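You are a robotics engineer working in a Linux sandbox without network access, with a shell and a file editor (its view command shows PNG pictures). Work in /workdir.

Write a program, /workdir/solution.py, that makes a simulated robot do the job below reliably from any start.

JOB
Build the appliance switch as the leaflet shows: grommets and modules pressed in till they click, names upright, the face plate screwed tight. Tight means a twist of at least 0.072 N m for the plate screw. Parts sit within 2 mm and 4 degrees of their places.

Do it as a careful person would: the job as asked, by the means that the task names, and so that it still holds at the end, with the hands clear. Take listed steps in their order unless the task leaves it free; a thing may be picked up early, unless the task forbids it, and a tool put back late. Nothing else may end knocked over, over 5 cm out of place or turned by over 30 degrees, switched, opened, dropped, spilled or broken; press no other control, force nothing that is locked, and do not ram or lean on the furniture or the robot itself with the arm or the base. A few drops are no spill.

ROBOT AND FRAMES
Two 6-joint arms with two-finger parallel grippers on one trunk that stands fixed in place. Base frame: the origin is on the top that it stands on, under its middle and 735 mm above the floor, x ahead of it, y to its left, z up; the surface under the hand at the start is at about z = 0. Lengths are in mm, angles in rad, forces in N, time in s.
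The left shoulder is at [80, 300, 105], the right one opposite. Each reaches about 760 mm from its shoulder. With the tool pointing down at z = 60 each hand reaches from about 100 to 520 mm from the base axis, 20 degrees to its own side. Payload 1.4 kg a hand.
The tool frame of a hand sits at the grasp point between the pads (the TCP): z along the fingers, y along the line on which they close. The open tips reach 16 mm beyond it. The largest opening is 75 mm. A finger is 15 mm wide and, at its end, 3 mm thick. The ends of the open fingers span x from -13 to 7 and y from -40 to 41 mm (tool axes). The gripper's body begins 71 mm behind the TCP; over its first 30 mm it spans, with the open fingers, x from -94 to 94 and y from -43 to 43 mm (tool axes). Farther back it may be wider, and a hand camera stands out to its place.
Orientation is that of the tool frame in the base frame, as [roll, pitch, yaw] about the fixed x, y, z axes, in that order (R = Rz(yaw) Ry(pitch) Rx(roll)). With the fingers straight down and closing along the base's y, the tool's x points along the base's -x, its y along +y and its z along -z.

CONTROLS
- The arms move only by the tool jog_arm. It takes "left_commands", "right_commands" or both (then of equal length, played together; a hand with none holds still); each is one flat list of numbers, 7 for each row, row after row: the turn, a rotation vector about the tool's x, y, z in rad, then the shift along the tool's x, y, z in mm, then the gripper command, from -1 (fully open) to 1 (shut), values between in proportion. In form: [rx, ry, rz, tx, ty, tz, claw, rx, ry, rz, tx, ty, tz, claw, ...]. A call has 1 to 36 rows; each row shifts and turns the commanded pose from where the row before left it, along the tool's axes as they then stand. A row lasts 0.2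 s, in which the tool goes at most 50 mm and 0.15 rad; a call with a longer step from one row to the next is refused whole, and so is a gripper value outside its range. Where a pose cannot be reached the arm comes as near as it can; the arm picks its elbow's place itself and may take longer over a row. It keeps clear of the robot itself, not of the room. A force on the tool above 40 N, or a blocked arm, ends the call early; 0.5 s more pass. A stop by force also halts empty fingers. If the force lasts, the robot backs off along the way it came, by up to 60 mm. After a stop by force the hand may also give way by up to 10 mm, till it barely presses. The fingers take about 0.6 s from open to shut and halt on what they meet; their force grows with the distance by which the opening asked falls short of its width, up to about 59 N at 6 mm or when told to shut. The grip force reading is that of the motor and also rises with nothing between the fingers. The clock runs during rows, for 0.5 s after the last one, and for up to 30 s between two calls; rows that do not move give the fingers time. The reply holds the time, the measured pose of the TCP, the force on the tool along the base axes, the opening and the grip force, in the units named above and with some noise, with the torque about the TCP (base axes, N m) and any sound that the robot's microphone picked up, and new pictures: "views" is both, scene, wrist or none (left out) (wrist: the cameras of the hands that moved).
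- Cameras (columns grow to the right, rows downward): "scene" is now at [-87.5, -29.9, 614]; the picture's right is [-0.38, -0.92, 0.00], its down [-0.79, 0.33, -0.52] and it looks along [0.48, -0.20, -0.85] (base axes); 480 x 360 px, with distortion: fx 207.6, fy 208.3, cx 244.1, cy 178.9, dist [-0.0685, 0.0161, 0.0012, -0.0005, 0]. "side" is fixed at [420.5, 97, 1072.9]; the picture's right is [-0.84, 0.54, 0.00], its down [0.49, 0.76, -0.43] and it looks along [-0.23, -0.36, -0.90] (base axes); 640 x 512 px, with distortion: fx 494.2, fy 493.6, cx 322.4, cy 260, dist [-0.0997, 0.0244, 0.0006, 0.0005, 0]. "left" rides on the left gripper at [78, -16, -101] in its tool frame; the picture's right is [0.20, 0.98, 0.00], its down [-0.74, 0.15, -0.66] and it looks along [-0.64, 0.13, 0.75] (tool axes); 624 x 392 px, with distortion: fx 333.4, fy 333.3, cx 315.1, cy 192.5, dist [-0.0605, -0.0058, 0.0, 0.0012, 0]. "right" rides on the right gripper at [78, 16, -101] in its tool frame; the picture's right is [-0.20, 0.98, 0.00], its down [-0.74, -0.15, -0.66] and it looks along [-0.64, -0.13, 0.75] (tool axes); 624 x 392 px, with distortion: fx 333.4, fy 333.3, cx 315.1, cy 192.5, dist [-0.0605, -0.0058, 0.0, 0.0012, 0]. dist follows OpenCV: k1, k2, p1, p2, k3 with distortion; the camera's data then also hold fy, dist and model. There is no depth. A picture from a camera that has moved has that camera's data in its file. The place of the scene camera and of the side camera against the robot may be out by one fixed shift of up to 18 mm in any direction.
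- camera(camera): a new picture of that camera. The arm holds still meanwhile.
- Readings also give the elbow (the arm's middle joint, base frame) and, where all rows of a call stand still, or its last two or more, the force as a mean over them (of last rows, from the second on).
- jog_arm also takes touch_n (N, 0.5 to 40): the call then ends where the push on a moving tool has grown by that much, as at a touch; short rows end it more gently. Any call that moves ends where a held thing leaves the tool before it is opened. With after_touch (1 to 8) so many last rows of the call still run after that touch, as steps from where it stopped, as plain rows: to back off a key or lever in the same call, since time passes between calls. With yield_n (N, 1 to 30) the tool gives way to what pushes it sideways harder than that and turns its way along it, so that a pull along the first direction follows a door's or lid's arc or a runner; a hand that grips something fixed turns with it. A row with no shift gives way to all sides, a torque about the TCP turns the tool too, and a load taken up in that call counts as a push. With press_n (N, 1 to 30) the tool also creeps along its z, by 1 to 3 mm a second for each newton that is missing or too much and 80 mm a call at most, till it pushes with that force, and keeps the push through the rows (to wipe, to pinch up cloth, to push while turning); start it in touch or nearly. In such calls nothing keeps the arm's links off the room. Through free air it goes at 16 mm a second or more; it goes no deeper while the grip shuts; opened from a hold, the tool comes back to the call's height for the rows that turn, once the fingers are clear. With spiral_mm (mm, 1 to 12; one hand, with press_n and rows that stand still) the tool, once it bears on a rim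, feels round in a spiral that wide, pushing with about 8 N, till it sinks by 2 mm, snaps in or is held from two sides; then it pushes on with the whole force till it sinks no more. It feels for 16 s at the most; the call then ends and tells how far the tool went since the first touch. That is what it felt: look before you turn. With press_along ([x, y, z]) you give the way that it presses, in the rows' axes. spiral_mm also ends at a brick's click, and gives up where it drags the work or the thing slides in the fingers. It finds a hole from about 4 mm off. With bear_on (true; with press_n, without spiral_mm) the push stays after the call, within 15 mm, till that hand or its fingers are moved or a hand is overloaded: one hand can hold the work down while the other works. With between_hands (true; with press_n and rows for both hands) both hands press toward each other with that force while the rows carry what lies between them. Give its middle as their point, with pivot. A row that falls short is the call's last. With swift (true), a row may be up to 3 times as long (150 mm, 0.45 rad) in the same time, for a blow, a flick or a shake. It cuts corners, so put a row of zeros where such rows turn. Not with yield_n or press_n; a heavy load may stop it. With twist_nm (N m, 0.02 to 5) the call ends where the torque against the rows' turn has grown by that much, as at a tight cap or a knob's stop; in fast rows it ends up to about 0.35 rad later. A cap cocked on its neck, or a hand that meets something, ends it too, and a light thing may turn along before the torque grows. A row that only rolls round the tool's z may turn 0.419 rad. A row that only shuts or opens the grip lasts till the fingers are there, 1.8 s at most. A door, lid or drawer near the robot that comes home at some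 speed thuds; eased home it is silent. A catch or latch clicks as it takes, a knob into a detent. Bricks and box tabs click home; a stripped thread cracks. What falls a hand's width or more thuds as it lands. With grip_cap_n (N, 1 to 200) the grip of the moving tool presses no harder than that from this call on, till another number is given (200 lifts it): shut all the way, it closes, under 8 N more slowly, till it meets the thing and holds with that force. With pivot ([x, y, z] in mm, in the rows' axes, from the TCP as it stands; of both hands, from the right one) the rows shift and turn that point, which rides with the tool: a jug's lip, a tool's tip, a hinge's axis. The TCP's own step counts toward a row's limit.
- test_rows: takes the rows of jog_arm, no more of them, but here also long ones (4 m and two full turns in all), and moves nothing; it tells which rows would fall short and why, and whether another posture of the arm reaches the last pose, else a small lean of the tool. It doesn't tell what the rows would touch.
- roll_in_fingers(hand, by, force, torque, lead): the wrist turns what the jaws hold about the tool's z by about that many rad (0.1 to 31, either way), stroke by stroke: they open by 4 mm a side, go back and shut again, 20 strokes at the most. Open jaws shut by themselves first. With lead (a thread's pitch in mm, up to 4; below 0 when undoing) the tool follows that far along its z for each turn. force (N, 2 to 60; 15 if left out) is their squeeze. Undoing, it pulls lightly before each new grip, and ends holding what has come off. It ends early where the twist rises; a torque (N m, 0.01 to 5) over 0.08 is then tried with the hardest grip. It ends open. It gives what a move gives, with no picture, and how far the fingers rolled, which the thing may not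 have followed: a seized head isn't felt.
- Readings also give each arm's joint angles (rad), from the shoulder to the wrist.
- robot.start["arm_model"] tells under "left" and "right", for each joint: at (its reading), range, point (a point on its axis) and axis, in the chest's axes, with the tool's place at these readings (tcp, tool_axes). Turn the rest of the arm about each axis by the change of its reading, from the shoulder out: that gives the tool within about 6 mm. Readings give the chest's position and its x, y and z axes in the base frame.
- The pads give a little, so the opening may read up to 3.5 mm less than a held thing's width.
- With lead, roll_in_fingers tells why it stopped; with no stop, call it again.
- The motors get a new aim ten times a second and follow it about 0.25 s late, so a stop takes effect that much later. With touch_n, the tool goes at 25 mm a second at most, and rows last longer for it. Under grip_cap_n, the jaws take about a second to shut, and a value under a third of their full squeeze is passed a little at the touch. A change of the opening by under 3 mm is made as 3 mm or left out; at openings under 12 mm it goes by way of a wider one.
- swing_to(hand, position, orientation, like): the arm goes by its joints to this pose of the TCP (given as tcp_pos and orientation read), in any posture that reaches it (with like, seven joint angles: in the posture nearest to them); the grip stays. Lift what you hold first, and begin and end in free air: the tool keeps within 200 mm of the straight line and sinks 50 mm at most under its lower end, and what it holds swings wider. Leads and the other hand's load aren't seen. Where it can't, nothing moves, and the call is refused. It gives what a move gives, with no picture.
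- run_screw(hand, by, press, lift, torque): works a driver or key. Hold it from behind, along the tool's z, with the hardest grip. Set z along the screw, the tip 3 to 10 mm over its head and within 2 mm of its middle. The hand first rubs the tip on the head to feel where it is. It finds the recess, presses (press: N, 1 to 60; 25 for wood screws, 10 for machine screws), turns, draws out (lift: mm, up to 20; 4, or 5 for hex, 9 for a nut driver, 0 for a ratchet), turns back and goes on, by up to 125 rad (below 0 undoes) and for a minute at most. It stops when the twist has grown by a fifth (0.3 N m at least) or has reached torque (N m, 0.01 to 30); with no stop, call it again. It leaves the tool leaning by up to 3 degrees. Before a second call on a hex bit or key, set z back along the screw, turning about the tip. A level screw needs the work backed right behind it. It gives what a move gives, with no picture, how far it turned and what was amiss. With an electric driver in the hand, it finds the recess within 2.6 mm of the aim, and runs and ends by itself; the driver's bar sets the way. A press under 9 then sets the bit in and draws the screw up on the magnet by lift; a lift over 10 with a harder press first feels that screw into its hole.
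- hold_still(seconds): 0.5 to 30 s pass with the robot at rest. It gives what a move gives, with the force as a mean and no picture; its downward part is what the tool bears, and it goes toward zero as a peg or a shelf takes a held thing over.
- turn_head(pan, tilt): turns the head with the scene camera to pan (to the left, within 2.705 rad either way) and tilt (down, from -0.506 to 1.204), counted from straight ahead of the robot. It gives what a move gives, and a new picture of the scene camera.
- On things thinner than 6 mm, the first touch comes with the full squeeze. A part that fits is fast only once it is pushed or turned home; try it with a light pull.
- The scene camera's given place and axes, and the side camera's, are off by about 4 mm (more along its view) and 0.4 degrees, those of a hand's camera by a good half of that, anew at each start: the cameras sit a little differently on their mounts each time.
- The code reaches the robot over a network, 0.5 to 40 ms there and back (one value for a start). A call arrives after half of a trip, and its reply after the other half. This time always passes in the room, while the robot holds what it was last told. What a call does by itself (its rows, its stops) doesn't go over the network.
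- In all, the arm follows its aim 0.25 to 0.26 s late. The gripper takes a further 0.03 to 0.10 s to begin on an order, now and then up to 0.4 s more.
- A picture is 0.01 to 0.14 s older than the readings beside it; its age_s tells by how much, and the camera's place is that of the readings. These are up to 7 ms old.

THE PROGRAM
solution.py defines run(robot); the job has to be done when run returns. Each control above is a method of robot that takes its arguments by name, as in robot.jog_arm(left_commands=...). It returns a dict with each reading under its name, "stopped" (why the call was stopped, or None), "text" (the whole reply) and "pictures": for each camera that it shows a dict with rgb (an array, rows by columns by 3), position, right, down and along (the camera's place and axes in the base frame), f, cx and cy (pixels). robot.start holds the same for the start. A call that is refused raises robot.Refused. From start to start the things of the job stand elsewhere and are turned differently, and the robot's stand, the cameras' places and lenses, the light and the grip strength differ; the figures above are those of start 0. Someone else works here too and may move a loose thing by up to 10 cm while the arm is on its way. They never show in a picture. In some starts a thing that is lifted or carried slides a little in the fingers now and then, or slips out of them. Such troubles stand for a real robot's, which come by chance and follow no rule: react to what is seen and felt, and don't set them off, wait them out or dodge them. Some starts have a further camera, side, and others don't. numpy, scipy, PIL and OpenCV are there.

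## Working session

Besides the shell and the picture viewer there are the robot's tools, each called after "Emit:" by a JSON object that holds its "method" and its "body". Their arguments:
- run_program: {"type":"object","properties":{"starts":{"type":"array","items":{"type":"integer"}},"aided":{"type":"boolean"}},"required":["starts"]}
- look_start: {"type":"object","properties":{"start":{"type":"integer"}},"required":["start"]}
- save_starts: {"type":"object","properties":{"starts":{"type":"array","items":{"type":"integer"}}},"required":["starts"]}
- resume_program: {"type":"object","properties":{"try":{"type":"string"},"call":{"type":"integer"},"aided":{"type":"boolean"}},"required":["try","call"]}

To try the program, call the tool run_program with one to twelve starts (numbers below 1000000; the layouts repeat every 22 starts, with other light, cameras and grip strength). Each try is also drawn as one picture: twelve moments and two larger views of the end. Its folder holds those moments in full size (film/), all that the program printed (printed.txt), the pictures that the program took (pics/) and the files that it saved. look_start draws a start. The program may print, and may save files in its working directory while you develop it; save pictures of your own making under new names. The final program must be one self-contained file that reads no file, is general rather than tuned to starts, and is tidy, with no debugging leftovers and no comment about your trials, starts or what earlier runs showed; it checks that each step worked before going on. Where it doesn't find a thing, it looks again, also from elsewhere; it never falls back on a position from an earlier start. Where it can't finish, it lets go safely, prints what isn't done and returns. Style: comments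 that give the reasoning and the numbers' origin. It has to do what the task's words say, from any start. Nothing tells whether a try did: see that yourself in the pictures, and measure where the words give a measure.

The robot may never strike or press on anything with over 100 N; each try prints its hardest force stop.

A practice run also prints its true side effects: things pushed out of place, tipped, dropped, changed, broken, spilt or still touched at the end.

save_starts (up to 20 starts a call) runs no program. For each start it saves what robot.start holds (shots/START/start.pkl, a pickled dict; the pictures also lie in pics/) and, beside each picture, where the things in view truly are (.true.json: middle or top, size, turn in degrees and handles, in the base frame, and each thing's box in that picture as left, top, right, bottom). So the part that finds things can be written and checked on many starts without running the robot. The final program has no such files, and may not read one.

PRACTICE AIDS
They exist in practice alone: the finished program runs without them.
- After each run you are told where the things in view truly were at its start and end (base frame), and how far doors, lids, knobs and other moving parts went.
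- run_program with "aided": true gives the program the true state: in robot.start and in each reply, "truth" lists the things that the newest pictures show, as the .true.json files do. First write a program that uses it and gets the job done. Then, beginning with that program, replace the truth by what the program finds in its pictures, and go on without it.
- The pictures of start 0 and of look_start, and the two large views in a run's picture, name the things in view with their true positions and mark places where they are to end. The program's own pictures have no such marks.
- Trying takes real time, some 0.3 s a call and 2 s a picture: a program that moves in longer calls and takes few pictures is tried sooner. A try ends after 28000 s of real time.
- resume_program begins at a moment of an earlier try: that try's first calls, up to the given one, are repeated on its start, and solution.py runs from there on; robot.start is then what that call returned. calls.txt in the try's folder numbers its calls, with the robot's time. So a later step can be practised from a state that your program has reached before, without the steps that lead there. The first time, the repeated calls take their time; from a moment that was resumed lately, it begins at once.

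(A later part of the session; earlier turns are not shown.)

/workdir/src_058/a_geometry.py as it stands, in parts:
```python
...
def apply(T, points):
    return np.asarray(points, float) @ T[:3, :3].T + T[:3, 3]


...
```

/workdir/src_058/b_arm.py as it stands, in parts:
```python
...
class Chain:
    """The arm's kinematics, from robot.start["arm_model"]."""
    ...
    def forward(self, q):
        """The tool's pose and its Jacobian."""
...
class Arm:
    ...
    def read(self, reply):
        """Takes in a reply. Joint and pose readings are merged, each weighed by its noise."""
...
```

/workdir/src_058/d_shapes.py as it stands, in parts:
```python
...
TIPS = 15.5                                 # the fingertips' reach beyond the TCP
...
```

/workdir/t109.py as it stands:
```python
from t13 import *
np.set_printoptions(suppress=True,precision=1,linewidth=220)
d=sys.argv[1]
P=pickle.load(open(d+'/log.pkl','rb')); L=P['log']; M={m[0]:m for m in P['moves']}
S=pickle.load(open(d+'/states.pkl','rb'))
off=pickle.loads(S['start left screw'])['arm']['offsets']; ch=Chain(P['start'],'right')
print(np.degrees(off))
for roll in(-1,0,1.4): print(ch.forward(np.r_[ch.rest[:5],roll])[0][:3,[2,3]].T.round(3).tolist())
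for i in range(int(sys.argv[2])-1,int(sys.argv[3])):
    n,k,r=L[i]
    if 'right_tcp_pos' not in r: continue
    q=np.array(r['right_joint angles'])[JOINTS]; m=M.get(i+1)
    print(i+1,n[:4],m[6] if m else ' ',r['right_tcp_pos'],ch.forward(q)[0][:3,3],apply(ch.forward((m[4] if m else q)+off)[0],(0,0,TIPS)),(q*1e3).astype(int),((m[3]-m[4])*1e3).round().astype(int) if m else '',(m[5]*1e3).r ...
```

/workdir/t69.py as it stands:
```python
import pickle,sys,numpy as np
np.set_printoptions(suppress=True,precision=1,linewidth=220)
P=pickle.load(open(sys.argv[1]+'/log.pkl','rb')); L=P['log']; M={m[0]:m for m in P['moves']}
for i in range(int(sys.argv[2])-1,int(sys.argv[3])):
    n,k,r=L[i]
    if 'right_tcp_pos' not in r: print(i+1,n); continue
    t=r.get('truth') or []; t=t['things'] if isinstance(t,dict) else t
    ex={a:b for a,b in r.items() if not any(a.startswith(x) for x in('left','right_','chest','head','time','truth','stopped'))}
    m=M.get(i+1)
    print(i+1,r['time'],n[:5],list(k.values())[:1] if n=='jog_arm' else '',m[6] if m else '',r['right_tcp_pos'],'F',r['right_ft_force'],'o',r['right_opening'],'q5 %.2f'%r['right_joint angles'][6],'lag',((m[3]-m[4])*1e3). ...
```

```bash
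cd /workdir; python3 t109.py runs/058_start136 950 972; python3 t69.py runs/058_start136 960 970 | cut -c1-200; python3 t109.py runs/058_start138 1018 1037;  python3 t69.py runs/058_start138 1028 1036 | cut -c1-260
```

```text
[-0.  -0.1  0.7  2.6 -0.9 -1.6]
[[0.0, -0.002, -1.0], [189.458, -623.866, 116.895]]
[[0.0, -0.001, -1.0], [212.763, -588.667, 116.847]]
[[0.0, -0.001, -1.0], [268.194, -600.716, 116.876]]
950 swin   [355.2, -234.9, 86.7] [ 355.3 -234.6   86.7] [ 339.2 -233.6   69.2] [  86   96 1874 1117 1592 1396]  
951 jog_   [352.7, -230.4, 94.4] [ 352.7 -230.1   94.6] [ 339.4 -233.1   76.6] [  374   134  1803  1152  1587 -1101]  
952 jog_ 43 [353.0, -230.7, 92.9] [ 352.4 -230.9   92.9] [ 339.4 -233.7   75.3] [ 358  155 1784 1145 1587 -923] [-2 11  5 -9 -4  3] [ 1 -1 -3  4  1 -1]
953 swin   [352.6, -230.6, 93.2] [ 352.1 -230.5   93.4] [ 338.7 -233.6   75.8] [ 360  155 1782 1148 1588 -923]  
954 jog_ 2 [352.1, -230.4, 87.1] [ 351.9 -230.4   87. ] [ 338.3 -233.6   69.7] [ 360  176 1784 1145 1587 -923] [ 0  4 -3  2  1 -1] [ 2  0 -3  3  1 -1]
955 jog_ 1 [352.6, -230.1, 87.1] [ 353.  -230.2   87.6] [ 339.  -233.3   69.8] [ 361  176 1782 1143 1590 -922] [-2  4 -2  4 -1 -3] [ 2  0 -3  3  1 -1]
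956 jog_ 33 [355.2, -235.5, 87.0] [ 355.1 -235.8   86.6] [ 339.1 -234.6   69.5] [  82   99 1871 1121 1592 1391] [ -2 -12  12 -14  -2  13] [ 2  0 -3  3  1 -1]
957 jog_ 1 [355.2, -235.5, 86.9] [ 355.1 -235.8   86.6] [ 339.1 -234.6   69.4] [  82   99 1871 1121 1592 1391] [ -2 -12  12 -14  -2  13] [ 2  0 -3  3  1 -1]
958 swin   [354.6, -235.2, 86.3] [ 354.7 -234.9   86.6] [ 338.6 -233.9   69.3] [  84   99 1871 1122 1590 1391]  
959 jog_   [353.2, -230.5, 94.5] [ 352.5 -230.8   94.3] [ 339.1 -233.8   76.3] [  374   134  1805  1152  1590 -1103]  
960 jog_ 43 [353.1, -230.4, 91.7] [ 353.  -230.3   91.5] [ 339.7 -233.4   74. ] [ 360  159 1785 1141 1588 -927] [-4  8  5 -8 -4  6] [ 2  0 -3  3  1 -1]
961 swin   [352.7, -230.2, 91.9] [ 352.9 -230.4   91.8] [ 339.5 -233.5   74.2] [ 361  159 1784 1143 1590 -927]  
962 jog_ 2 [352.7, -230.7, 87.0] [ 352.5 -230.6   87.2] [ 338.9 -233.8   69.7] [ 361  175 1785 1143 1590 -929] [ 1  4 -3  1 -1  1] [ 2 -1 -3  3  1 -1]
963 jog_ 3 [353.1, -230.6, 89.6] [ 352.9 -230.8   89.3] [ 339.5 -233.8   72. ] [ 360  168 1784 1143 1590 -929] [  2 -18  -2   1   0   1] [ 2 -1 -3  3  1 -1]
964 swin   [353.0, -230.0, 90.6] [ 353.1 -230.3   90.7] [ 339.6 -233.4   73.2] [ 361  162 1785 1141 1590 -927]  
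965 jog_ 2 [352.6, -230.2, 85.8] [ 352.7 -230.5   86. ] [ 338.8 -233.5   68.5] [ 361  180 1784 1143 1590 -929] [ 0  5 -4  3  1 -1] [ 2 -1 -3  3  1 -1]
966 jog_ 1 [352.8, -230.1, 85.8] [ 352.7 -230.6   86. ] [ 339.  -233.4   68.6] [ 361  180 1784 1143 1590 -930] [ 0  5 -3  3  1  0] [ 2 -1 -3  3  1 -1]
967 jog_ 33 [355.4, -235.6, 85.8] [ 355.4 -235.3   86.1] [ 339.3 -234.6   68.4] [  84   96 1876 1114 1593 1393] [ -3 -10   7  -8  -3  11] [ 2 -1 -3  3  1 -1]
968 jog_ 1 [361.6, -242.3, 97.7] [ 362.  -242.    98.1] [ 346.4 -241.3   79.6] [  73   70 1855 1117 1616 1395] [0 0 0 0 0 0] [ 2 -1 -3  3  1 -1]
969 jog_ 3 [359.1, -242.2, 106.7] [ 359.  -242.2  106.9] [ 343.6 -241.3   88.8] [  72   72 1817 1171 1614 1395] [  1 -14 -16   6   2   0] [ 2 -1 -3  3  1 -1]
970 jog_ 2 [359.0, -242.1, 106.8] [ 359.  -242.2  106.9] [ 343.5 -241.3   88.9] [  72   72 1817 1171 1614 1395] [  0 -13 -16  11   2   0] [ 2 -1 -3  3  1 -1]
971 swin   [359.3, -242.4, 106.8] [ 359.1 -242.5  106.8] [ 343.6 -241.7   88.9] [  72   72 1817 1171 1616 1395]  
972 jog_ 17 [355.6, -232.6, 110.9] [ 355.5 -232.5  110.6] [ 341.1 -234.2   94.8] [ 204  227 1620 1234 1592  222] [  3  11 -15  15 -10 -10] [ 2 -1 -3  3  1 -1]
960 1773.2 jog_a [] 43 [353.1, -230.4, 91.7] F [1.5, 1.4, 2.6] o 15.7 q5 -0.93 lag [-4  8  5 -8 -4  6] [([354.0, -234.0, 63.0], 0), ([354.0, -355.0, 65.0], 0)]  {"right joints allow a turn about the t
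961 1773.9 swing   [352.7, -230.2, 91.9] F [-2.0, -1.2, -1.3] o 15.7 q5 -0.93 lag  [([354.0, -234.0, 63.0], 0), ([354.0, -355.0, 65.0], 0)]  
962 1775.0 jog_a [] 2 [352.7, -230.7, 87.0] F [-1.0, -0.1, -0.4] o 15.7 q5 -0.93 lag [ 1  4 -3  1 -1  1] [([354.0, -234.0, 63.0], 0), ([354.0, -355.0, 65.0], 0)]  {"right joints allow a turn about the
963 1776.1 jog_a [] 3 [353.1, -230.6, 89.6] F [3.0, 0.7, 0.0] o 15.7 q5 -0.93 lag [  2 -18  -2   1   0   1] [([354.0, -234.0, 63.0], 0), ([354.0, -355.0, 65.0], 0)]  {"right joints allow a turn about 
964 1776.8 swing   [353.0, -230.0, 90.6] F [-1.5, 0.2, -0.1] o 15.7 q5 -0.93 lag  [([354.0, -234.0, 63.0], 0), ([354.0, -355.0, 65.0], 0)]  
965 1777.7 jog_a [] 2 [352.6, -230.2, 85.8] F [0.2, -0.6, -0.5] o 15.7 q5 -0.93 lag [ 0  5 -4  3  1 -1] [([354.0, -234.0, 63.0], 0), ([354.0, -355.0, 65.0], 0)]  {"right joints allow a turn about the 
966 1778.7 jog_a [] 1 [352.8, -230.1, 85.8] F [0.5, -0.4, 0.2] o 7.6 q5 -0.93 lag [ 0  5 -3  3  1  0] [([354.0, -234.0, 63.0], 0), ([354.0, -354.0, 65.0], 0)]  {"right joints allow a turn about the to
967 1790.6 jog_a [0.08] 33 [355.4, -235.6, 85.8] F [3.2, 0.4, 1.0] o 7.8 q5 1.39 lag [ -3 -10   7  -8  -3  11] [([354.0, -234.0, 63.0], 0), ([354.0, -354.0, 65.0], 0)]  {"right joints allow a turn abo
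968 1791.7 jog_a [] 1 [361.6, -242.3, 97.7] F [-1.4, -1.6, 1.3] o 15.7 q5 1.40 lag [0 0 0 0 0 0] [([353.0, -236.0, 63.0], 0), ([354.0, -357.0, 65.0], 0)] stopped in row 1 (right hand): the force on th
969 1792.9 jog_a [] 3 [359.1, -242.2, 106.7] F [-3.4, -0.3, -2.5] o 15.7 q5 1.40 lag [  1 -14 -16   6   2   0] [([353.0, -236.0, 63.0], 0), ([354.0, -357.0, 65.0], 0)]  {"right joints allow a turn abo
970 1793.8 jog_a [] 2 [359.0, -242.1, 106.8] F [-1.5, -0.4, -1.2] o 15.7 q5 1.40 lag [  0 -13 -16  11   2   0] [([353.0, -236.0, 63.0], 0), ([354.0, -357.0, 65.0], 0)]  {"right joints allow a turn abo
[-0.   0.   0.2  0.2 -0.8 -1. ]
[[0.001, -0.014, -1.0], [190.15, -626.678, 117.953]]
[[0.001, -0.014, -1.0], [213.35, -591.477, 117.497]]
[[0.001, -0.014, -1.0], [268.736, -603.389, 117.734]]
1018 swin   [349.3, -234.5, 88.7] [ 349.3 -234.5   89.1] [ 347.  -233.3   72.3] [ 354  220 1730 1223 1590 -942]  
1019 jog_ 2 [349.7, -235.0, 86.1] [ 349.4 -234.8   86.4] [ 347.1 -233.8   69.4] [ 353  230 1730 1222 1590 -942] [ 2  6 -3  3  1  0] [ 0 -1 -4  6  1  0]
1020 jog_ 3 [349.4, -234.8, 88.8] [ 349.4 -234.8   88.7] [ 347.1 -233.6   72. ] [ 354  222 1730 1223 1592 -942] [  0 -14  -3   1   0   0] [ 0 -1 -4  6  1  0]
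1021 swin   [348.9, -234.7, 88.6] [ 348.8 -234.7   88.7] [ 346.4 -233.5   71.8] [ 354  222 1730 1225 1590 -942]  
1022 jog_ 2 [348.9, -234.6, 88.2] [ 349.4 -234.8   88.3] [ 346.6 -233.5   71.4] [ 354  225 1728 1225 1592 -942] [ 0 12 -2  3  2  0] [ 0 -1 -4  6  1  0]
1023 jog_ 2 [349.4, -235.2, 89.3] [ 349.5 -235.1   89.2] [ 347.1 -234.    72.4] [ 353  222 1728 1225 1592 -942] [  2 -12  -2   4   1   0] [ 0 -1 -4  6  1  0]
1024 swin   [349.7, -235.2, 88.9] [ 349.5 -235.1   89.2] [ 347.2 -233.9   72.3] [ 353  222 1728 1225 1592 -942]  
1025 jog_ 2 [348.6, -234.4, 88.4] [ 348.8 -234.4   88.4] [ 346.2 -233.3   71.5] [ 356  225 1728 1227 1592 -942] [-3 14 -4  4  1  0] [ 0 -1 -4  6  1  0]
1026 jog_ 2 [348.3, -234.2, 89.2] [ 348.6 -234.4   89.5] [ 346.  -233.1   72.4] [ 356  223 1726 1230 1592 -941] [ -3 -13  -2   1   2   0] [ 0 -1 -4  6  1  0]
1027 swin   [348.3, -234.1, 89.1] [ 348.1 -234.3   89.3] [ 345.7 -233.2   72.4] [ 356  222 1728 1230 1590 -942]  
1028 jog_ 2 [347.7, -235.2, 88.4] [ 347.8 -235.1   88.4] [ 345.2 -234.    71.6] [ 354  229 1724 1236 1590 -942] [ 3 13 -1  0  3  1] [ 0 -1 -4  6  1  0]
1029 jog_ 2 [347.9, -234.8, 89.0] [ 347.8 -234.8   89. ] [ 345.4 -233.7   72.2] [ 356  227 1724 1236 1592 -942] [  1 -12  -1   1   1   1] [ 0 -1 -4  6  1  0]
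1030 swin   [347.9, -235.8, 89.2] [ 348.  -235.6   89. ] [ 345.5 -234.5   72.2] [ 353  227 1724 1236 1592 -942]  
1031 jog_ 2 [347.1, -234.7, 88.5] [ 347.5 -234.9   88.5] [ 344.7 -233.7   71.7] [ 356  229 1724 1237 1592 -941] [ 0 17 -4  5  2 -1] [ 0 -1 -4  6  1  0]
1032 jog_ 2 [347.4, -235.1, 89.1] [ 347.6 -235.5   89.3] [ 344.9 -234.1   72.4] [ 354  229 1721 1241 1592 -942] [  1 -14  -1   1   2   0] [ 0 -1 -4  6  1  0]
1033 swin   [347.2, -235.5, 89.0] [ 347.  -235.7   88.9] [ 344.5 -234.6   72.1] [ 354  229 1723 1241 1592 -942]  
1034 jog_ 2 [347.8, -236.0, 88.6] [ 347.7 -236.    88.3] [ 345.1 -234.9   71.7] [ 351  237 1716 1246 1590 -942] [ 4 11  2  1  3  1] [ 0 -1 -4  6  1  0]
1035 jog_ 2 [347.6, -235.9, 89.1] [ 347.7 -235.7   89.2] [ 345.  -234.8   72.3] [ 353  236 1714 1248 1592 -942] [  2 -12   3  -1   1   0] [ 0 -1 -4  6  1  0]
1036 jog_ 3 [346.8, -236.2, 101.2] [ 346.7 -236.1  101.1] [ 344.  -235.1   84.4] [ 353  234 1670 1302 1592 -942] [  2 -13  -9   8   1   0] [ 0 -1 -4  6  1  0]
1037 jog_ 2 [345.6, -236.2, 108.0] [ 345.8 -236.2  108. ] [ 342.9 -235.2   91.2] [ 354  230 1648 1330 1592 -942] [ 1 -9 -9  7  1  0] [ 0 -1 -4  6  1  0]
1028 1809.3 jog_a [] 2 [347.7, -235.2, 88.4] F [-2.9, -0.4, -0.4] o 16.3 q5 -0.94 lag [ 3 13 -1  0  3  1] [([353.0, -234.0, 62.0], 0), ([354.0, -354.0, 65.0], 0)]  {"right joints allow a turn about the tool's z of": [3.142, -1.047]}
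1029 1810.2 jog_a [] 2 [347.9, -234.8, 89.0] F [1.4, 0.4, -0.2] o 16.3 q5 -0.94 lag [  1 -12  -1   1   1   1] [([353.0, -234.0, 62.0], 0), ([354.0, -354.0, 65.0], 0)]  {"right joints allow a turn about the tool's z of": [3.142, -1.047]}
1030 1811.0 swing   [347.9, -235.8, 89.2] F [2.3, 1.2, 0.7] o 16.3 q5 -0.94 lag  [([353.0, -234.0, 62.0], 0), ([354.0, -354.0, 65.0], 0)]  
1031 1811.9 jog_a [] 2 [347.1, -234.7, 88.5] F [-4.6, -2.7, 0.1] o 16.3 q5 -0.94 lag [ 0 17 -4  5  2 -1] [([353.0, -234.0, 62.0], 0), ([354.0, -354.0, 65.0], 0)]  {"right joints allow a turn about the tool's z of": [3.142, -1.047]}
1032 1812.9 jog_a [] 2 [347.4, -235.1, 89.1] F [-0.1, 0.7, -1.9] o 16.3 q5 -0.94 lag [  1 -14  -1   1   2   0] [([353.0, -234.0, 62.0], 0), ([354.0, -354.0, 65.0], 0)]  {"right joints allow a turn about the tool's z of": [3.142, -1.047]}
1033 1813.7 swing   [347.2, -235.5, 89.0] F [-0.9, 0.4, -0.2] o 16.3 q5 -0.94 lag  [([353.0, -234.0, 62.0], 0), ([354.0, -354.0, 65.0], 0)]  
1034 1814.6 jog_a [] 2 [347.8, -236.0, 88.6] F [1.2, 0.5, 1.5] o 16.3 q5 -0.94 lag [ 4 11  2  1  3  1] [([353.0, -234.0, 62.0], 0), ([354.0, -354.0, 65.0], 0)]  {"right joints allow a turn about the tool's z of": [3.142, -1.047]}
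1035 1815.5 jog_a [] 2 [347.6, -235.9, 89.1] F [3.9, 1.9, 1.3] o 16.3 q5 -0.94 lag [  2 -12   3  -1   1   0] [([353.0, -234.0, 62.0], 0), ([354.0, -354.0, 65.0], 0)]  {"right joints allow a turn about the tool's z of": [3.142, -1.047]}
1036 1816.7 jog_a [] 3 [346.8, -236.2, 101.2] F [-0.1, -0.2, -2.8] o 16.3 q5 -0.94 lag [  2 -13  -9   8   1   0] [([353.0, -234.0, 62.0], 0), ([354.0, -354.0, 65.0], 0)]  {"right joints allow a turn about the tool's z of": [3.142, -1.047]}
```

```bash
cd /workdir; cat > t110.py <<'E'
from t13 import *
import re,glob,os
for d in sorted(glob.glob(sys.argv[1])):
    P=pickle.load(open(d+'/log.pkl','rb')); L=P['log']; M={m[0]:m for m in P['moves']}
    S=pickle.load(open(d+'/states.pkl','rb'))
    off=pickle.loads(S['start left screw'])['arm']['offsets']; ch=Chain(P['start'],'right')
    N=open(d+'/notes.txt').read()
    marks=[(int(m[2]),m[1]) for m in re.finditer(r'== ((?:start|tighten) \w+) screw call (\d+)',N)]
    def tip(q): return apply(ch.forward(q+off)[0],(0,0,TIPS))[2]-68
    print(d[5:])
    for (a,t),(b,_) in zip(marks,marks[1:]+[(len(L),'')]):
        if t[0]!='t': continue
        out=[]; lows=[]
        for i in range(a,b):
            m=M.get(i+1)
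            if not m: continue
            if m[6]>8 and L[i][2]['right_opening']<10:
                out.append('%d:%.1f/%.1f>%.1f%s'%(len(lows),min(lows+[9]),tip(m[1]),tip(m[4]),'*' if L[i][2]['stopped'] else '')); lows=[]
            elif m[6]==2 and tip(m[4])<tip(m[1])-0.5: lows.append(tip(m[4]))
        print('  ',t.split()[1][0],' '.join(out))
E
python3 t110.py 'runs/058*'
```

```text
058_start118
   l 1:2.6/2.7>3.0 3:2.4/2.5>2.5 7:2.1/2.2>2.4 2:1.6/2.0>2.2 11:1.2/1.1>1.8 4:1.6/1.6>1.3 18:1.2/1.3>1.3 1:0.8/0.8>0.8 1:1.0/1.1>1.2* 3:1.3/1.3>1.4* 4:1.2/1.2>1.3
   r 1:1.7/2.0>2.1 2:1.9/2.0>2.3 3:1.4/1.4>1.5 2:0.8/0.8>1.1 4:1.3/1.0>1.3 1:1.5/1.6>1.7 1:1.1/1.3>1.4 2:0.6/0.5>0.8 1:0.7/0.6>1.1* 2:0.2/0.3>0.7* 2:0.6/0.4>0.8
058_start127
   l 1:2.1/2.0>2.1 1:2.4/2.5>2.8 2:2.2/2.4>2.4 1:1.6/1.5>2.2 1:1.7/1.7>1.7 5:1.0/0.9>1.5 1:0.4/0.3>1.1 1:0.4/0.6>0.8 2:0.1/0.2>0.4* 8:0.1/1.0>1.1* 7:0.0/0.8>0.7
   r 3:2.6/2.5>3.5 1:2.3/2.2>3.0 2:1.4/1.5>1.6 2:1.9/2.1>2.7 1:1.0/1.2>1.2 1:0.7/0.7>1.0 3:1.1/1.3>1.5 1:1.0/1.0>1.1 1:1.0/1.0>0.9* 5:-0.1/1.1>1.2* 2:1.1/0.9>1.2
058_start129
   l 2:2.7/2.9>2.5 1:2.0/1.7>1.3 1:2.2/2.2>2.2 2:0.9/0.8>0.3 1:0.5/0.6>0.1 1:1.1/1.1>1.1 1:0.4/0.3>0.6 1:0.7/0.7>0.4 1:0.5/0.5>-0.1* 4:0.1/0.7>0.9* 4:0.1/0.6>0.6
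   r 1:2.7/2.7>2.6 1:2.1/2.1>2.3 2:2.1/2.3>2.2 2:1.9/2.0>1.6 1:1.6/1.6>1.2 1:0.9/0.8>0.9 2:1.0/1.0>0.7 1:0.7/0.6>0.7 1:0.9/0.8>0.5* 1:0.5/0.5>0.7* 1:0.8/0.8>0.7
058_start130
   l 3:2.5/2.4>2.7 6:2.4/2.2>2.2 4:2.0/2.2>2.1 2:2.0/2.0>1.9 4:1.1/1.1>1.2 9:1.3/1.3>1.0 8:0.8/0.8>0.6 2:0.6/0.5>0.4 7:0.6/0.7>0.6* 7:0.7/0.7>0.3* 7:-0.6/1.2>0.9
   r 4:2.7/2.5>2.9 1:2.0/2.1>2.6 1:2.2/2.1>2.2 1:1.9/1.9>1.8 4:1.7/1.7>1.5 2:1.2/1.2>1.3 6:0.8/0.9>1.2 8:-0.2/0.6>0.6 1:0.9/0.8>0.7* 3:1.0/1.1>1.1* 2:0.3/0.3>0.4
058_start131
   l 1:2.7/2.7>3.1 3:1.6/1.5>1.3 2:1.1/1.0>0.8 1:1.2/1.2>1.3 2:1.7/1.8>1.8 2:0.5/0.6>0.2 6:0.1/0.3>0.4 1:0.6/0.5>0.8 5:0.7/0.7>0.7* 4:0.6/0.8>0.9* 4:1.0/1.0>1.3
   r 1:2.7/2.9>3.1 1:2.5/2.5>2.7 1:2.1/2.0>2.5 1:1.0/1.0>1.0 2:1.0/1.0>1.2 1:1.3/1.4>1.4 1:1.1/1.0>1.1 1:1.0/1.0>0.9 1:0.7/0.7>0.7* 1:0.9/0.9>1.0* 1:0.7/0.7>0.8
058_start133
   l 5:2.8/2.8>2.9 6:1.8/1.8>1.9 4:0.8/0.5>0.3 1:1.9/1.8>2.1 1:0.6/0.5>0.4 1:1.3/1.3>1.4 4:1.1/0.9>1.1 1:1.0/1.0>0.9 2:0.2/0.2>0.2* 9:1.0/1.0>1.1* 3:0.7/0.6>0.8
   r 3:1.9/1.8>1.8 1:1.9/1.9>1.9 1:2.0/2.2>2.4 1:1.4/1.5>2.0 2:1.3/1.2>1.6 3:1.3/1.4>1.6 6:0.2/0.4>0.9 2:1.1/1.2>1.0 2:0.7/0.9>1.0* 4:0.1/0.3>0.4* 1:0.8/0.8>0.9
058_start134
   l 4:2.8/3.0>2.9 1:1.8/1.8>1.6 2:1.9/1.8>1.3 1:1.7/1.6>1.5 3:1.4/1.3>1.1 7:1.0/0.9>0.6 5:0.9/1.0>0.5 1:0.9/1.2>0.6 2:0.9/0.8>0.4* 1:1.1/1.0>1.0* 13:1.1/1.3>1.2
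   r 4:2.6/2.6>2.6 1:2.2/2.3>2.3 1:1.9/2.0>2.1 3:1.8/1.6>1.8 3:0.8/0.8>0.3 1:0.9/1.0>1.1 2:0.9/1.3>1.0 3:0.6/0.6>0.5 2:0.6/0.6>0.5* 1:0.2/0.1>0.4* 2:0.8/0.8>0.8
058_start135
   l 4:2.4/2.3>1.9 7:2.4/2.4>2.1 2:2.0/1.9>1.3 1:2.0/1.8>1.3 3:1.6/1.6>1.2 3:0.4/0.6>0.5 2:0.4/0.4>0.3 2:1.0/1.0>1.0 1:0.6/0.6>0.5* 12:1.2/1.2>1.0* 6:0.5/0.3>1.2
   r 1:2.2/2.1>2.1 1:2.3/2.4>2.7 4:2.3/2.3>2.6 30:0.1/2.4>2.5 4:2.0/2.0>1.8 1:1.3/1.5>1.8 1:1.4/1.6>1.8 1:1.0/1.3>1.0 2:1.2/1.3>1.3* 4:1.2/1.2>1.2* 1:1.1/1.0>0.9
058_start136
   l 8:2.6/2.6>2.2 4:2.6/2.6>2.3 4:2.1/2.1>1.8 7:1.9/1.9>1.4 1:1.7/1.8>1.5 2:0.5/0.6>0.4 1:0.7/0.8>0.4 1:0.7/0.7>0.5 2:0.7/0.6>0.8* 3:0.9/0.9>0.9* 3:0.7/0.9>1.0
   r 2:2.8/2.7>2.2 2:1.9/1.7>1.7 4:2.1/2.1>2.2 1:1.7/1.9>2.0 3:-0.0/1.2>1.5 1:0.9/0.7>1.4 2:0.9/0.7>1.1 1:0.3/0.3>0.0 3:0.0/0.8>0.7* 4:0.8/0.8>0.8* 1:0.9/0.8>0.8
058_start137
   l 1:2.7/3.0>2.8 3:2.0/1.9>1.8 3:2.1/2.4>2.3 3:1.3/1.3>1.0 2:1.0/0.9>0.8 4:1.4/1.5>1.2 4:1.1/1.1>1.2 1:0.6/0.6>0.7 1:1.0/0.9>0.6* 7:0.5/0.7>0.7* 9:-0.3/1.2>1.3
   r 1:2.3/2.3>1.9 1:2.3/2.6>2.8 4:1.5/1.5>1.3 2:0.9/1.0>0.8 2:0.6/0.6>0.1 1:1.2/1.0>0.8 2:0.5/0.5>1.1 4:-0.3/0.8>0.7 1:0.9/1.0>0.9* 2:0.4/0.5>0.4* 4:-0.1/0.5>0.7
058_start138
   l 1:2.5/2.3>2.6 3:2.5/2.7>2.2 2:1.9/1.9>1.5 2:1.0/1.0>0.6 2:1.5/1.7>1.6 4:0.7/0.6>0.5 1:0.3/0.4>0.2 1:1.1/1.0>0.7 4:1.0/0.9>0.3* 12:1.0/1.0>1.1* 2:1.0/1.1>1.1* 4:0.9/1.0>1.2
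   r 1:2.5/2.6>2.6 1:2.6/2.4>2.5 2:2.1/1.9>2.2 1:1.5/1.6>2.0 13:1.3/1.5>1.3 1:1.1/1.0>1.1 2:1.2/1.1>1.0 2:0.5/0.5>0.6 1:0.9/0.8>0.5* 4:-0.1/0.7>1.0* 1:1.1/1.0>0.9
058_start139
   l 3:2.8/3.0>2.8 4:2.4/2.4>2.5 3:2.3/2.9>2.0 5:1.6/1.9>1.5 7:1.7/2.0>1.3 10:1.1/1.2>0.7 4:0.7/1.0>0.6 1:0.8/0.9>0.2 1:0.9/0.9>0.8* 6:0.3/0.3>0.5* 5:0.7/0.5>0.4
   r 2:2.4/2.4>2.7 5:2.4/2.4>2.6 9:1.7/1.7>2.1 1:1.9/1.8>1.8 2:1.6/1.6>1.5 2:1.6/1.4>1.1 1:0.4/0.4>0.1 2:1.2/1.2>0.9 1:0.8/0.8>0.3* 1:1.2/1.2>1.3* 4:0.6/0.8>0.8
```

```bash
cd /workdir && ls && wc -l src/*.py && cat mk.sh && cat src/b_arm.py
```

```text
D1.pkl
an1.py
an2.py
an3.py
an4.py
an5.py
an6.py
an7.py
an8.py
ba0.py
boxfit.py
cal0.pkl
col.pkl
crop.py
dev.py
dev2.py
dev3.py
dev4.py
dev5.py
dev6.py
dev7.py
dev8.py
e1.py
ed.py
ex1.py
ex10.py
ex11.py
ex12.py
ex2.py
ex3.py
ex4.py
ex5.py
ex6.py
ex7.py
ex8.py
ex9.py
ex_lib.py
excal.py
exp.txt
expR.pkl
flex.pkl
geo.py
grom.pkl
held.pkl
hole.pkl
kin.py
lib.py
mk.sh
mont.py
o1.txt
o2.txt
pics
runs
sh.py
shots
sinks.pkl
solution.py
src
src_024
src_028
src_031
src_036
src_039
src_044
src_046
src_052
src_053
src_058
start0
summ.py
t1.py
t10.py
t100.py
t101.py
t102.py
t103.py
t104.py
t105.py
t106.py
t107.py
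t108.py
t109.py
t11.py
t110.py
t12.py
t13.py
t14.py
t15.py
t16.py
t17.py
t18.py
t19.py
t2.py
t20.py
t21.py
t22.py
t23.py
t3.py
t30.py
t31.py
t32.py
t33.py
t34.py
t35.py
t36.py
t37.py
t38.py
t39.py
t4.py
t40.py
t41.py
t42.py
t43.py
t44.py
t45.py
t46.py
t47.py
t48.py
t49.py
t5.py
t50.py
t51.py
t52.py
t6.py
t60.py
t61.py
t62.py
t63.py
t64.py
t65.py
t66.py
t67.py
t68.py
t69.py
t7.py
t70.py
t71.py
t72.py
t8.py
t80.py
t81.py
t82.py
t83.py
t84.py
t85.py
t86.py
t87.py
t9.py
t90.py
t91.py
t92.py
t93.py
t94.py
t95.py
t96.py
t97.py
t98.py
t99.py
v
vis0.py
   88 src/a_geometry.py
  329 src/b_arm.py
  209 src/c_vision.py
  160 src/d_shapes.py
  168 src/e_eye.py
  286 src/f_table.py
  639 src/g_build.py
 1879 total
#!/bin/bash
cd /workdir; rm -f resume.txt; [ -n "$1" ] && echo "$1" > resume.txt
cat src/*.py dev.py dev2.py > solution.py; python3 -c "exec(open('/workdir/solution.py').read())" && python3 -m pyflakes <(cat src/*.py) 2>/dev/null; date


# ---------------------------------------------------------------------------------------------
# The arm
# ---------------------------------------------------------------------------------------------

JOINTS = [0, 1, 3, 4, 5, 6]                                 # the third of the seven never moves
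STIFFNESS = np.array([80, 80, 80, 10, 10, 10]) * 1e3        # N mm/rad: force read over lag read
FRICTION = np.array([5, 10, 11, 11, 7, 6]) * 1e-3           # rad by which a moving joint trails
MOST_SAG = 0.014                                            # rad; more than that is no sag but a touch


def eased(rows):
    """Shares of a way, slow at both ends and nowhere faster than in so many even rows."""
    rows = int(np.ceil(rows * np.pi / 2)) + 1
    return (1 - np.cos(np.arange(1, rows + 1) * np.pi / rows)) / 2


class Chain:
    """The arm's kinematics, from robot.start["arm_model"]."""

    def __init__(self, start, side):
        model, chest = start["arm_model"][side], np.array(start["chest position"])
        self.rest = np.array(model["at"])[JOINTS]
        self.limits = np.array(model["range"])[JOINTS]
        self.points = np.array(model["point"])[JOINTS] + chest
        axes = np.array(model["axis"])[JOINTS]
        self.axes = axes / np.linalg.norm(axes, axis=1, keepdims=True)
        self.tool = pose(model["tcp"] + chest,
                         Rotation.from_matrix(np.transpose(model["tool_axes"])).as_matrix())

    def forward(self, q):
        """The tool's pose and its Jacobian."""
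        R, t, axes, points = np.eye(3), np.zeros(3), [], []
        for axis, point, angle in zip(self.axes, self.points, q - self.rest):
            axes.append(R @ axis)
            points.append(R @ point + t)
            R = R @ turn(axis * angle)
            t = points[-1] - R @ point
        T = pose(t, R) @ self.tool
        return T, np.vstack([np.cross(axes, T[:3, 3] - points).T, np.transpose(axes)])

    def solve(self, goal, q):
        """The joint angles near q that give this pose, or None."""
        for _ in range(40):
            T, J = self.forward(q)
            step = np.linalg.lstsq(J, gap(goal, T), rcond=None)[0]
            if abs(step).max() < 1e-5:
                return q
            q = q + step * min(1, 0.3 / abs(step).max())
        return None


class Arm:
    """Moves the hand to true poses in spite of joint offsets, sag and friction.

    A joint comes to rest short of its aim by sag + friction in the way it last went. The sag is
    tracked from move to move and both are added to the aim. Since rows are steps from the last
    commanded pose, that pose is kept here as well.
    """

    def __init__(self, robot, side):
        self.robot, self.side = robot, side
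        self.chain = Chain(robot.start, side)
        self.axis = self.chain.points[0, :2]        # where the arm's first joint stands
        self.offsets = np.zeros(6)                  # true joint angle minus reading
        self.sag = np.zeros(6)
        self.ring = 290                             # how far from its axis the hand swings freely
        self.claw = -1.0
        self.heard = ""
        self.read(robot.start)
        self.aim = self.q.copy()

    def read(self, reply):
        """Takes in a reply. Joint and pose readings are merged, each weighed by its noise."""
        self.reply = reply
        q = np.array(reply[self.side + "_joint angles"])[JOINTS]
        told = pose(reply[self.side + "_tcp_pos"],
                    Rotation.from_euler("xyz", reply[self.side + "_orientation"]).as_matrix())
        T, J = self.chain.forward(q)
        weight = 1 / np.array([0.15] * 3 + [1.5e-3] * 3)
        rows = np.vstack([J * weight[:, None], np.eye(6) / 0.7e-3])
        self.q = q + np.linalg.lstsq(rows, np.r_[gap(told, T) * weight, np.zeros(6)], rcond=None)[0]
        self.opening = reply[self.side + "_opening"]
        self.heard += str(reply.get("heard", ""))

    @property
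    def tool(self):
        return self.chain.forward(self.q + self.offsets)[0]

    def joints_for(self, goal, near=None, margin=0.02):
        """The readings at which the hand truly has this pose, or None if it is out of reach."""
        if near is None:
            # The posture at the start, swung toward the goal and rolled to its yaw.
            bearing = np.arctan2(*(goal[:2, 3] - self.axis)[::-1])
            near = np.r_[bearing, self.chain.rest[1:5], wrap(bearing - yaw_of(goal) + np.pi)]
        q = self.chain.solve(goal, near + self.offsets)
        if q is None:
            return None
        q = q - self.offsets
        low, high = self.chain.limits.T
        return q if ((q > low + margin) & (q < high - margin)).all() else None

    def outline(self, T, opening):
        """Points on the hand at T, and on the wrist's motor: 168 mm behind the TCP that sticks out
        from the roll axis by 100 mm, always away from the arm's foot."""
        hub = apply(T, (-44, 0, -168))
        side = np.r_[heading(np.arctan2(*(hub[:2] - self.axis)[::-1]) + np.pi / 2), 0]
        axes = np.array([np.cross(T[:3, 2], side), side, T[:3, 2]])
        motor = np.array(list(itertools.product(range(0, 106, 15), (-34, -12, 12, 34), (-34, 34))))
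        return np.vstack([apply(T, hand_points(opening)), hub + motor @ axes])

    def leaned(self, goal):
        """The pose with the tips swung outward as far as the wrist's range makes necessary."""
        out = goal[:2, 3] - self.axis
        hinge = np.array([out[1], -out[0], 0]) / np.linalg.norm(out)
        for lean in np.arange(0, 0.9, 0.03):
            T = pose(goal[:3, 3], turn(lean * hinge) @ goal[:3, :3])
            if self.joints_for(T, margin=0.035) is not None:
                return T
        raise Failed("a pose is out of reach")

    def rows(self, aims):
        """The rows through these joint aims, as jog_arm takes them; a still row is exactly zero."""
        poses = [self.chain.forward(aim)[0] for aim in [self.aim, *aims]]
        steps = [to_step(inverse(a) @ b).round(7) for a, b in zip(poses, poses[1:])]
        return {self.side + "_commands": [float(value) for step in steps
                                          for value in (*step[3:], *step[:3], self.claw)]}

    def send(self, aims, **options):
        """Plays a list of joint aims, one to a row."""
        for first in range(0, len(aims), 36):
            some = aims[first:first + 36]
            self.read(self.robot.jog_arm(**self.rows(some), **options))
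            self.check()
            self.aim = some[-1]

    def check(self):
        """After a call that ended early, the commanded pose is the measured one."""
        if self.reply["stopped"] or any("out of reach" in key for key in self.reply):
            self.aim = self.q.copy()
            raise Failed(self.reply["stopped"] or "a pose was out of reach")

    def anchor(self):
        """Makes the commanded pose known again, as it shifts a little whenever the hand bears on
        something. swing_to is the one control that sets it outright."""
        self.aim = self.q + self.sag
        T = self.chain.forward(self.aim)[0]
        self.read(self.robot.swing_to(
            hand=self.side, position=T[:3, 3].tolist(),
            orientation=Rotation.from_matrix(T[:3, :3]).as_euler("xyz").tolist(),
            like=self.reply[self.side + "_joint angles"]))
        self.check()

    def path(self, start, goal, pace, q):
        """Joint angles along a straight line, eased at both ends, at most pace mm to a row."""
        step = gap(goal, start)
        rows = max(np.linalg.norm(step[:3]) / pace, np.linalg.norm(step[3:]) / min(0.13, pace / 200))
        path = []
        for share in eased(rows):
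            q = self.joints_for(pose(start[:3, 3] + share * step[:3],
                                     turn(share * step[3:]) @ start[:3, :3]), q)
            if q is None:
                raise Failed("a pose on the way is out of reach")
            path.append(q)
        return path

    def move(self, *goals, pace=40, learn=True, **options):
        """Goes through these poses along straight lines."""
        start, path = self.tool, [self.q]
        for goal in goals:
            path += self.path(start, goal, pace, path[-1])
            start = goal
        self.follow(path, learn, **options)

    def swing(self, start, end):
        """Joint angles straight from one posture to another, eased at both ends."""
        poses = [self.chain.forward(q)[0] for q in np.linspace(start, end, 11)]
        steps = np.array([to_step(inverse(a) @ b) for a, b in zip(poses, poses[1:])])
        rows = 10 * max(np.linalg.norm(steps[:, :3], axis=1).max() / 40,
                        np.linalg.norm(steps[:, 3:], axis=1).max() / 0.13)
        return [start + share * (end - start) for share in eased(rows)]

    def way_out(self, T, height):
        """The poses that lead from T up to a height and in to where the arm can swing freely."""
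        way = [T]
        if T[2, 3] < height - 3:
            way.append(self.leaned(at_height(T, height)))
        if self.reach(T) > self.ring + 1:
            way.append(self.leaned(self.drawn_in(way[-1], self.ring)))
        return way

    def reach(self, T):
        return np.linalg.norm(T[:2, 3] - self.axis)

    def drawn_in(self, T, reach):
        return moved(T, *((T[:2, 3] - self.axis) * min(0, reach / self.reach(T) - 1)))

    def route(self, goal, height=105):
        """The way to a pose over the top of what is on the table, the TCP at this height or more."""
        start, goal, path = self.tool, self.leaned(goal), [self.q]
        out, back = self.way_out(start, height), self.way_out(goal, height)[::-1]
        for a, b in zip(out, out[1:]):
            path += self.path(a, b, 40, path[-1])
        path += self.swing(path[-1], self.joints_for(back[0]))
        for a, b in zip(back, back[1:]):
            path += self.path(a, b, 40, path[-1])
        return path

    def travel(self, goal, height=105):
        self.follow(self.route(goal, height))

    def keeps_off_itself(self, goal):
        """Asks the robot whether it can go there. It only ever minds poses near the arm's foot."""
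        if self.reach(goal) > 200:
            return True
        path = self.route(self.drawn_in(goal, self.reach(goal) - 4))
        aims = [path[k] + self.sag for k in np.linspace(0, len(path) - 1, 12).astype(int)]
        return "fall short" not in self.robot.test_rows(**self.rows(aims))["text"]

    def follow(self, path, learn=True, **options):
        """Plays a path of joint angles. In touch with things, learn is to be off."""
        lag, aims, ways = self.aim - self.q - self.sag, [], np.zeros(6)
        for before, q in zip(path, path[1:]):
            # A joint that turns about first has to be led through its friction; one that hardly
            # moves keeps its lag, as breaking it loose would only scatter it.
            share = np.clip(abs(q - before) / 0.004, 0, 1)
            lag = lag + share * (np.sign(q - before) * FRICTION * 0.8 - lag)
            ways = ways + share * (np.sign(q - before) - ways)
            aims.append(q + self.sag + np.clip(lag, -1.5 * FRICTION, 1.5 * FRICTION))
        self.send(aims, **options)
        if learn:
            self.learn(0.3 * abs(ways) * (self.aim - self.q - self.sag - ways * FRICTION))

    def learn(self, change):
        self.sag = np.clip(self.sag + change, -MOST_SAG, MOST_SAG)

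    def shake(self, q, used=True):
        """Brings the joints in use to q by a dying shake, which frees them from their friction."""
        aim = np.where(used, q + self.sag, self.aim)
        swing = FRICTION * [1, 1, -1, 1, 1, 1] * used       # the elbow against shoulder and wrist
        way = self.swing(self.aim, aim) if abs(aim - self.aim).max() > 0.04 else []
        self.send(way + [aim + swing * size * (-1) ** k for k, size in enumerate(np.linspace(2.8, 0.9, 10))]
                  + [aim])
        self.learn(0.6 * (self.aim - self.q - self.sag) * used)

    def jacobian(self, point):
        """For a point that rides with the tool."""
        T, J = self.chain.forward(self.q + self.offsets)
        J[:3] += np.cross(J[3:].T, T[:3, :3] @ point).T
        return J

    def settle(self, goal, point=(0, 0, 0), within=0.45, above=8.0, afresh=True):
        """Stops above a goal pose, on the arc on which sink() then brings a point of the tool to
        within so many mm of where the goal has it."""
        allowed = np.array([within, within, 2.5, 0.015, 0.015, 0.008])
        target = self.joints_for(goal, self.q)
        if target is None:
            raise Failed("a pose is out of reach")
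        target[1] += above / self.jacobian(point)[2, 1]
        if afresh:
            self.shake(target)
        for _ in range(7):
            # What is left of an error once the shoulder has brought the point down, and the height.
            J = self.jacobian(point)
            J = (J - np.outer(J[:, 1] * [1, 1, 0, 1, 1, 1], J[2]) / J[2, 1]) / allowed[:, None]
            error = J @ (target - self.q)
            if abs(error).max() < 1:
                return
            # Each joint that is shaken comes to rest some 1.5 mrad off: use those that leave least.
            options = []
            for used in map(np.array, itertools.product((False, True), repeat=6)):
                if used.any():
                    change = np.zeros(6)
                    change[used] = np.linalg.lstsq(J[:, used], error, rcond=None)[0]
                    left = np.sum((error - J @ change) ** 2) + np.sum((1.2e-3 * J[:, used]) ** 2)
                    options.append((left + 0.01 * used.sum() + np.sum((change / 0.03) ** 2), change, used))
            _, change, used = min(options, key=lambda option: option[0])
            self.shake(self.q + change, used)

    def sink(self, depth, point=(0, 0, 0)):
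        """Lowers the hand by the shoulder alone. The other joints stay stuck, so the line is kept."""
        change = -depth / self.jacobian(point)[2, 1]
        aim = self.aim.copy()
        aim[1] = self.q[1] + self.sag[1] + change + np.sign(change) * FRICTION[1]
        rows = 2 + int(abs(depth) / 3)
        self.send([self.aim + (aim - self.aim) * (k + 1) / rows for k in range(rows)])

    def level(self, height, within=0.8):
        """Brings the TCP to a height that it is near already, unless something is in the way."""
        sag = self.sag
        for _ in range(5):
            if abs(self.tool[2, 3] - height) < within:
                return
            self.sink(self.tool[2, 3] - height)
            self.learn(np.eye(6)[1] * 0.7 * np.clip(height - self.tool[2, 3], -2, 2) / self.jacobian((0, 0, 0))[2, 1])
        self.sag = sag

    def land(self, low, high):
        """Drops the TCP from 4 mm above to between two heights; says whether it got there.

        A creeping shoulder sticks and then slips by up to 3 mm. Given one quick step instead, and
        let off while it moves, it stops 1.2 mm short, with a scatter of 0.6 mm. The tries begin
        too high and work downward, so a miss is seldom a deep one.
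        """
        shoulder = np.eye(6)[1]
        for goal in high - 1.2 + np.r_[0.5, np.linspace(0, -0.7, 11)]:
            self.anchor()
            aim = self.aim + shoulder * ((goal - self.tool[2, 3]) / self.jacobian((0, 0, 0))[2, 1] - self.sag)
            self.send([aim + shoulder * 1.2 * FRICTION, aim])
            if low < self.tool[2, 3] < high:
                return True
            self.sink(self.tool[2, 3] - goal - 5)
        return False

    def lag_for(self, force, point=(0, 0, 0)):
        """How far the aims must lie beyond the joints for this force at a point of the tool."""
        return self.jacobian(point)[:3].T @ force / STIFFNESS

    def ramp(self, aim, rows):
        self.send([self.aim + (aim - self.aim) * (k + 1) / rows for k in range(rows)])

    def ask(self, opening):
        """Sets the opening in mm for the rows to come; 0 is the hardest grip."""
        self.claw = float(np.clip(1 - opening / 37.5, -1, 1))

    def grip(self, opening):
        self.ask(opening)
        self.send([self.aim])
```

```bash
cd /workdir && cat src/a_geometry.py
```

```text
"""Builds the appliance switch with the right arm, guided by that arm's hand camera."""
import itertools
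from functools import lru_cache, partial

import cv2
import numpy as np
from scipy import ndimage, optimize
from scipy.spatial.transform import Rotation


class Failed(Exception):
    """A step that did not work; the message says what was seen or felt."""


# ---------------------------------------------------------------------------------------------
# Poses: 4 x 4 matrices, in mm and rad
# ---------------------------------------------------------------------------------------------

def turn(vector):
    return cv2.Rodrigues(np.asarray(vector, float))[0]


def pose(position=(0, 0, 0), rotation=None):
    T = np.eye(4)
    T[:3, 3] = position
    if rotation is not None:
        T[:3, :3] = rotation
    return T


def flat(x=0, y=0, z=0, yaw=0):
    return pose((x, y, z), turn([0, 0, yaw]))


def inverse(T):
    return pose(-T[:3, :3].T @ T[:3, 3], T[:3, :3].T)


def apply(T, points):
    return np.asarray(points, float) @ T[:3, :3].T + T[:3, 3]


def from_step(step):
    """The pose for six numbers: a shift and a rotation vector."""
    return pose(step[:3], turn(step[3:]))


def to_step(T):
    return np.r_[T[:3, 3], Rotation.from_matrix(T[:3, :3]).as_rotvec()]


def gap(goal, now):
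    """The shift and the turn, in base axes, that lead from one pose to another."""
    return np.r_[goal[:3, 3] - now[:3, 3], to_step(goal @ inverse(now))[3:]]


def moved(T, x=0, y=0, z=0):
    return pose((x, y, z)) @ T


def at_height(T, z):
    return moved(T, z=z - T[2, 3])


def yaw_of(T):
    return np.arctan2(T[1, 0], T[0, 0])


def tilt_of(T):
    return np.arccos(np.clip(T[2, 2], -1, 1))


def wrap(angle, period=2 * np.pi):
    return (angle + period / 2) % period - period / 2


def heading(angle):
    return np.array([np.cos(angle), np.sin(angle)])


def apart(A, B):
    """The distance of two poses, seen from above."""
    return np.linalg.norm(A[:2, 3] - B[:2, 3])


def hand_at(x, y, z, yaw, lean=0.0):
    """The tool pointing down, its camera looking along yaw; lean swings the tips that way."""
    return flat(x, y, z, yaw) @ pose(rotation=turn([0, np.pi - lean, 0]))
```

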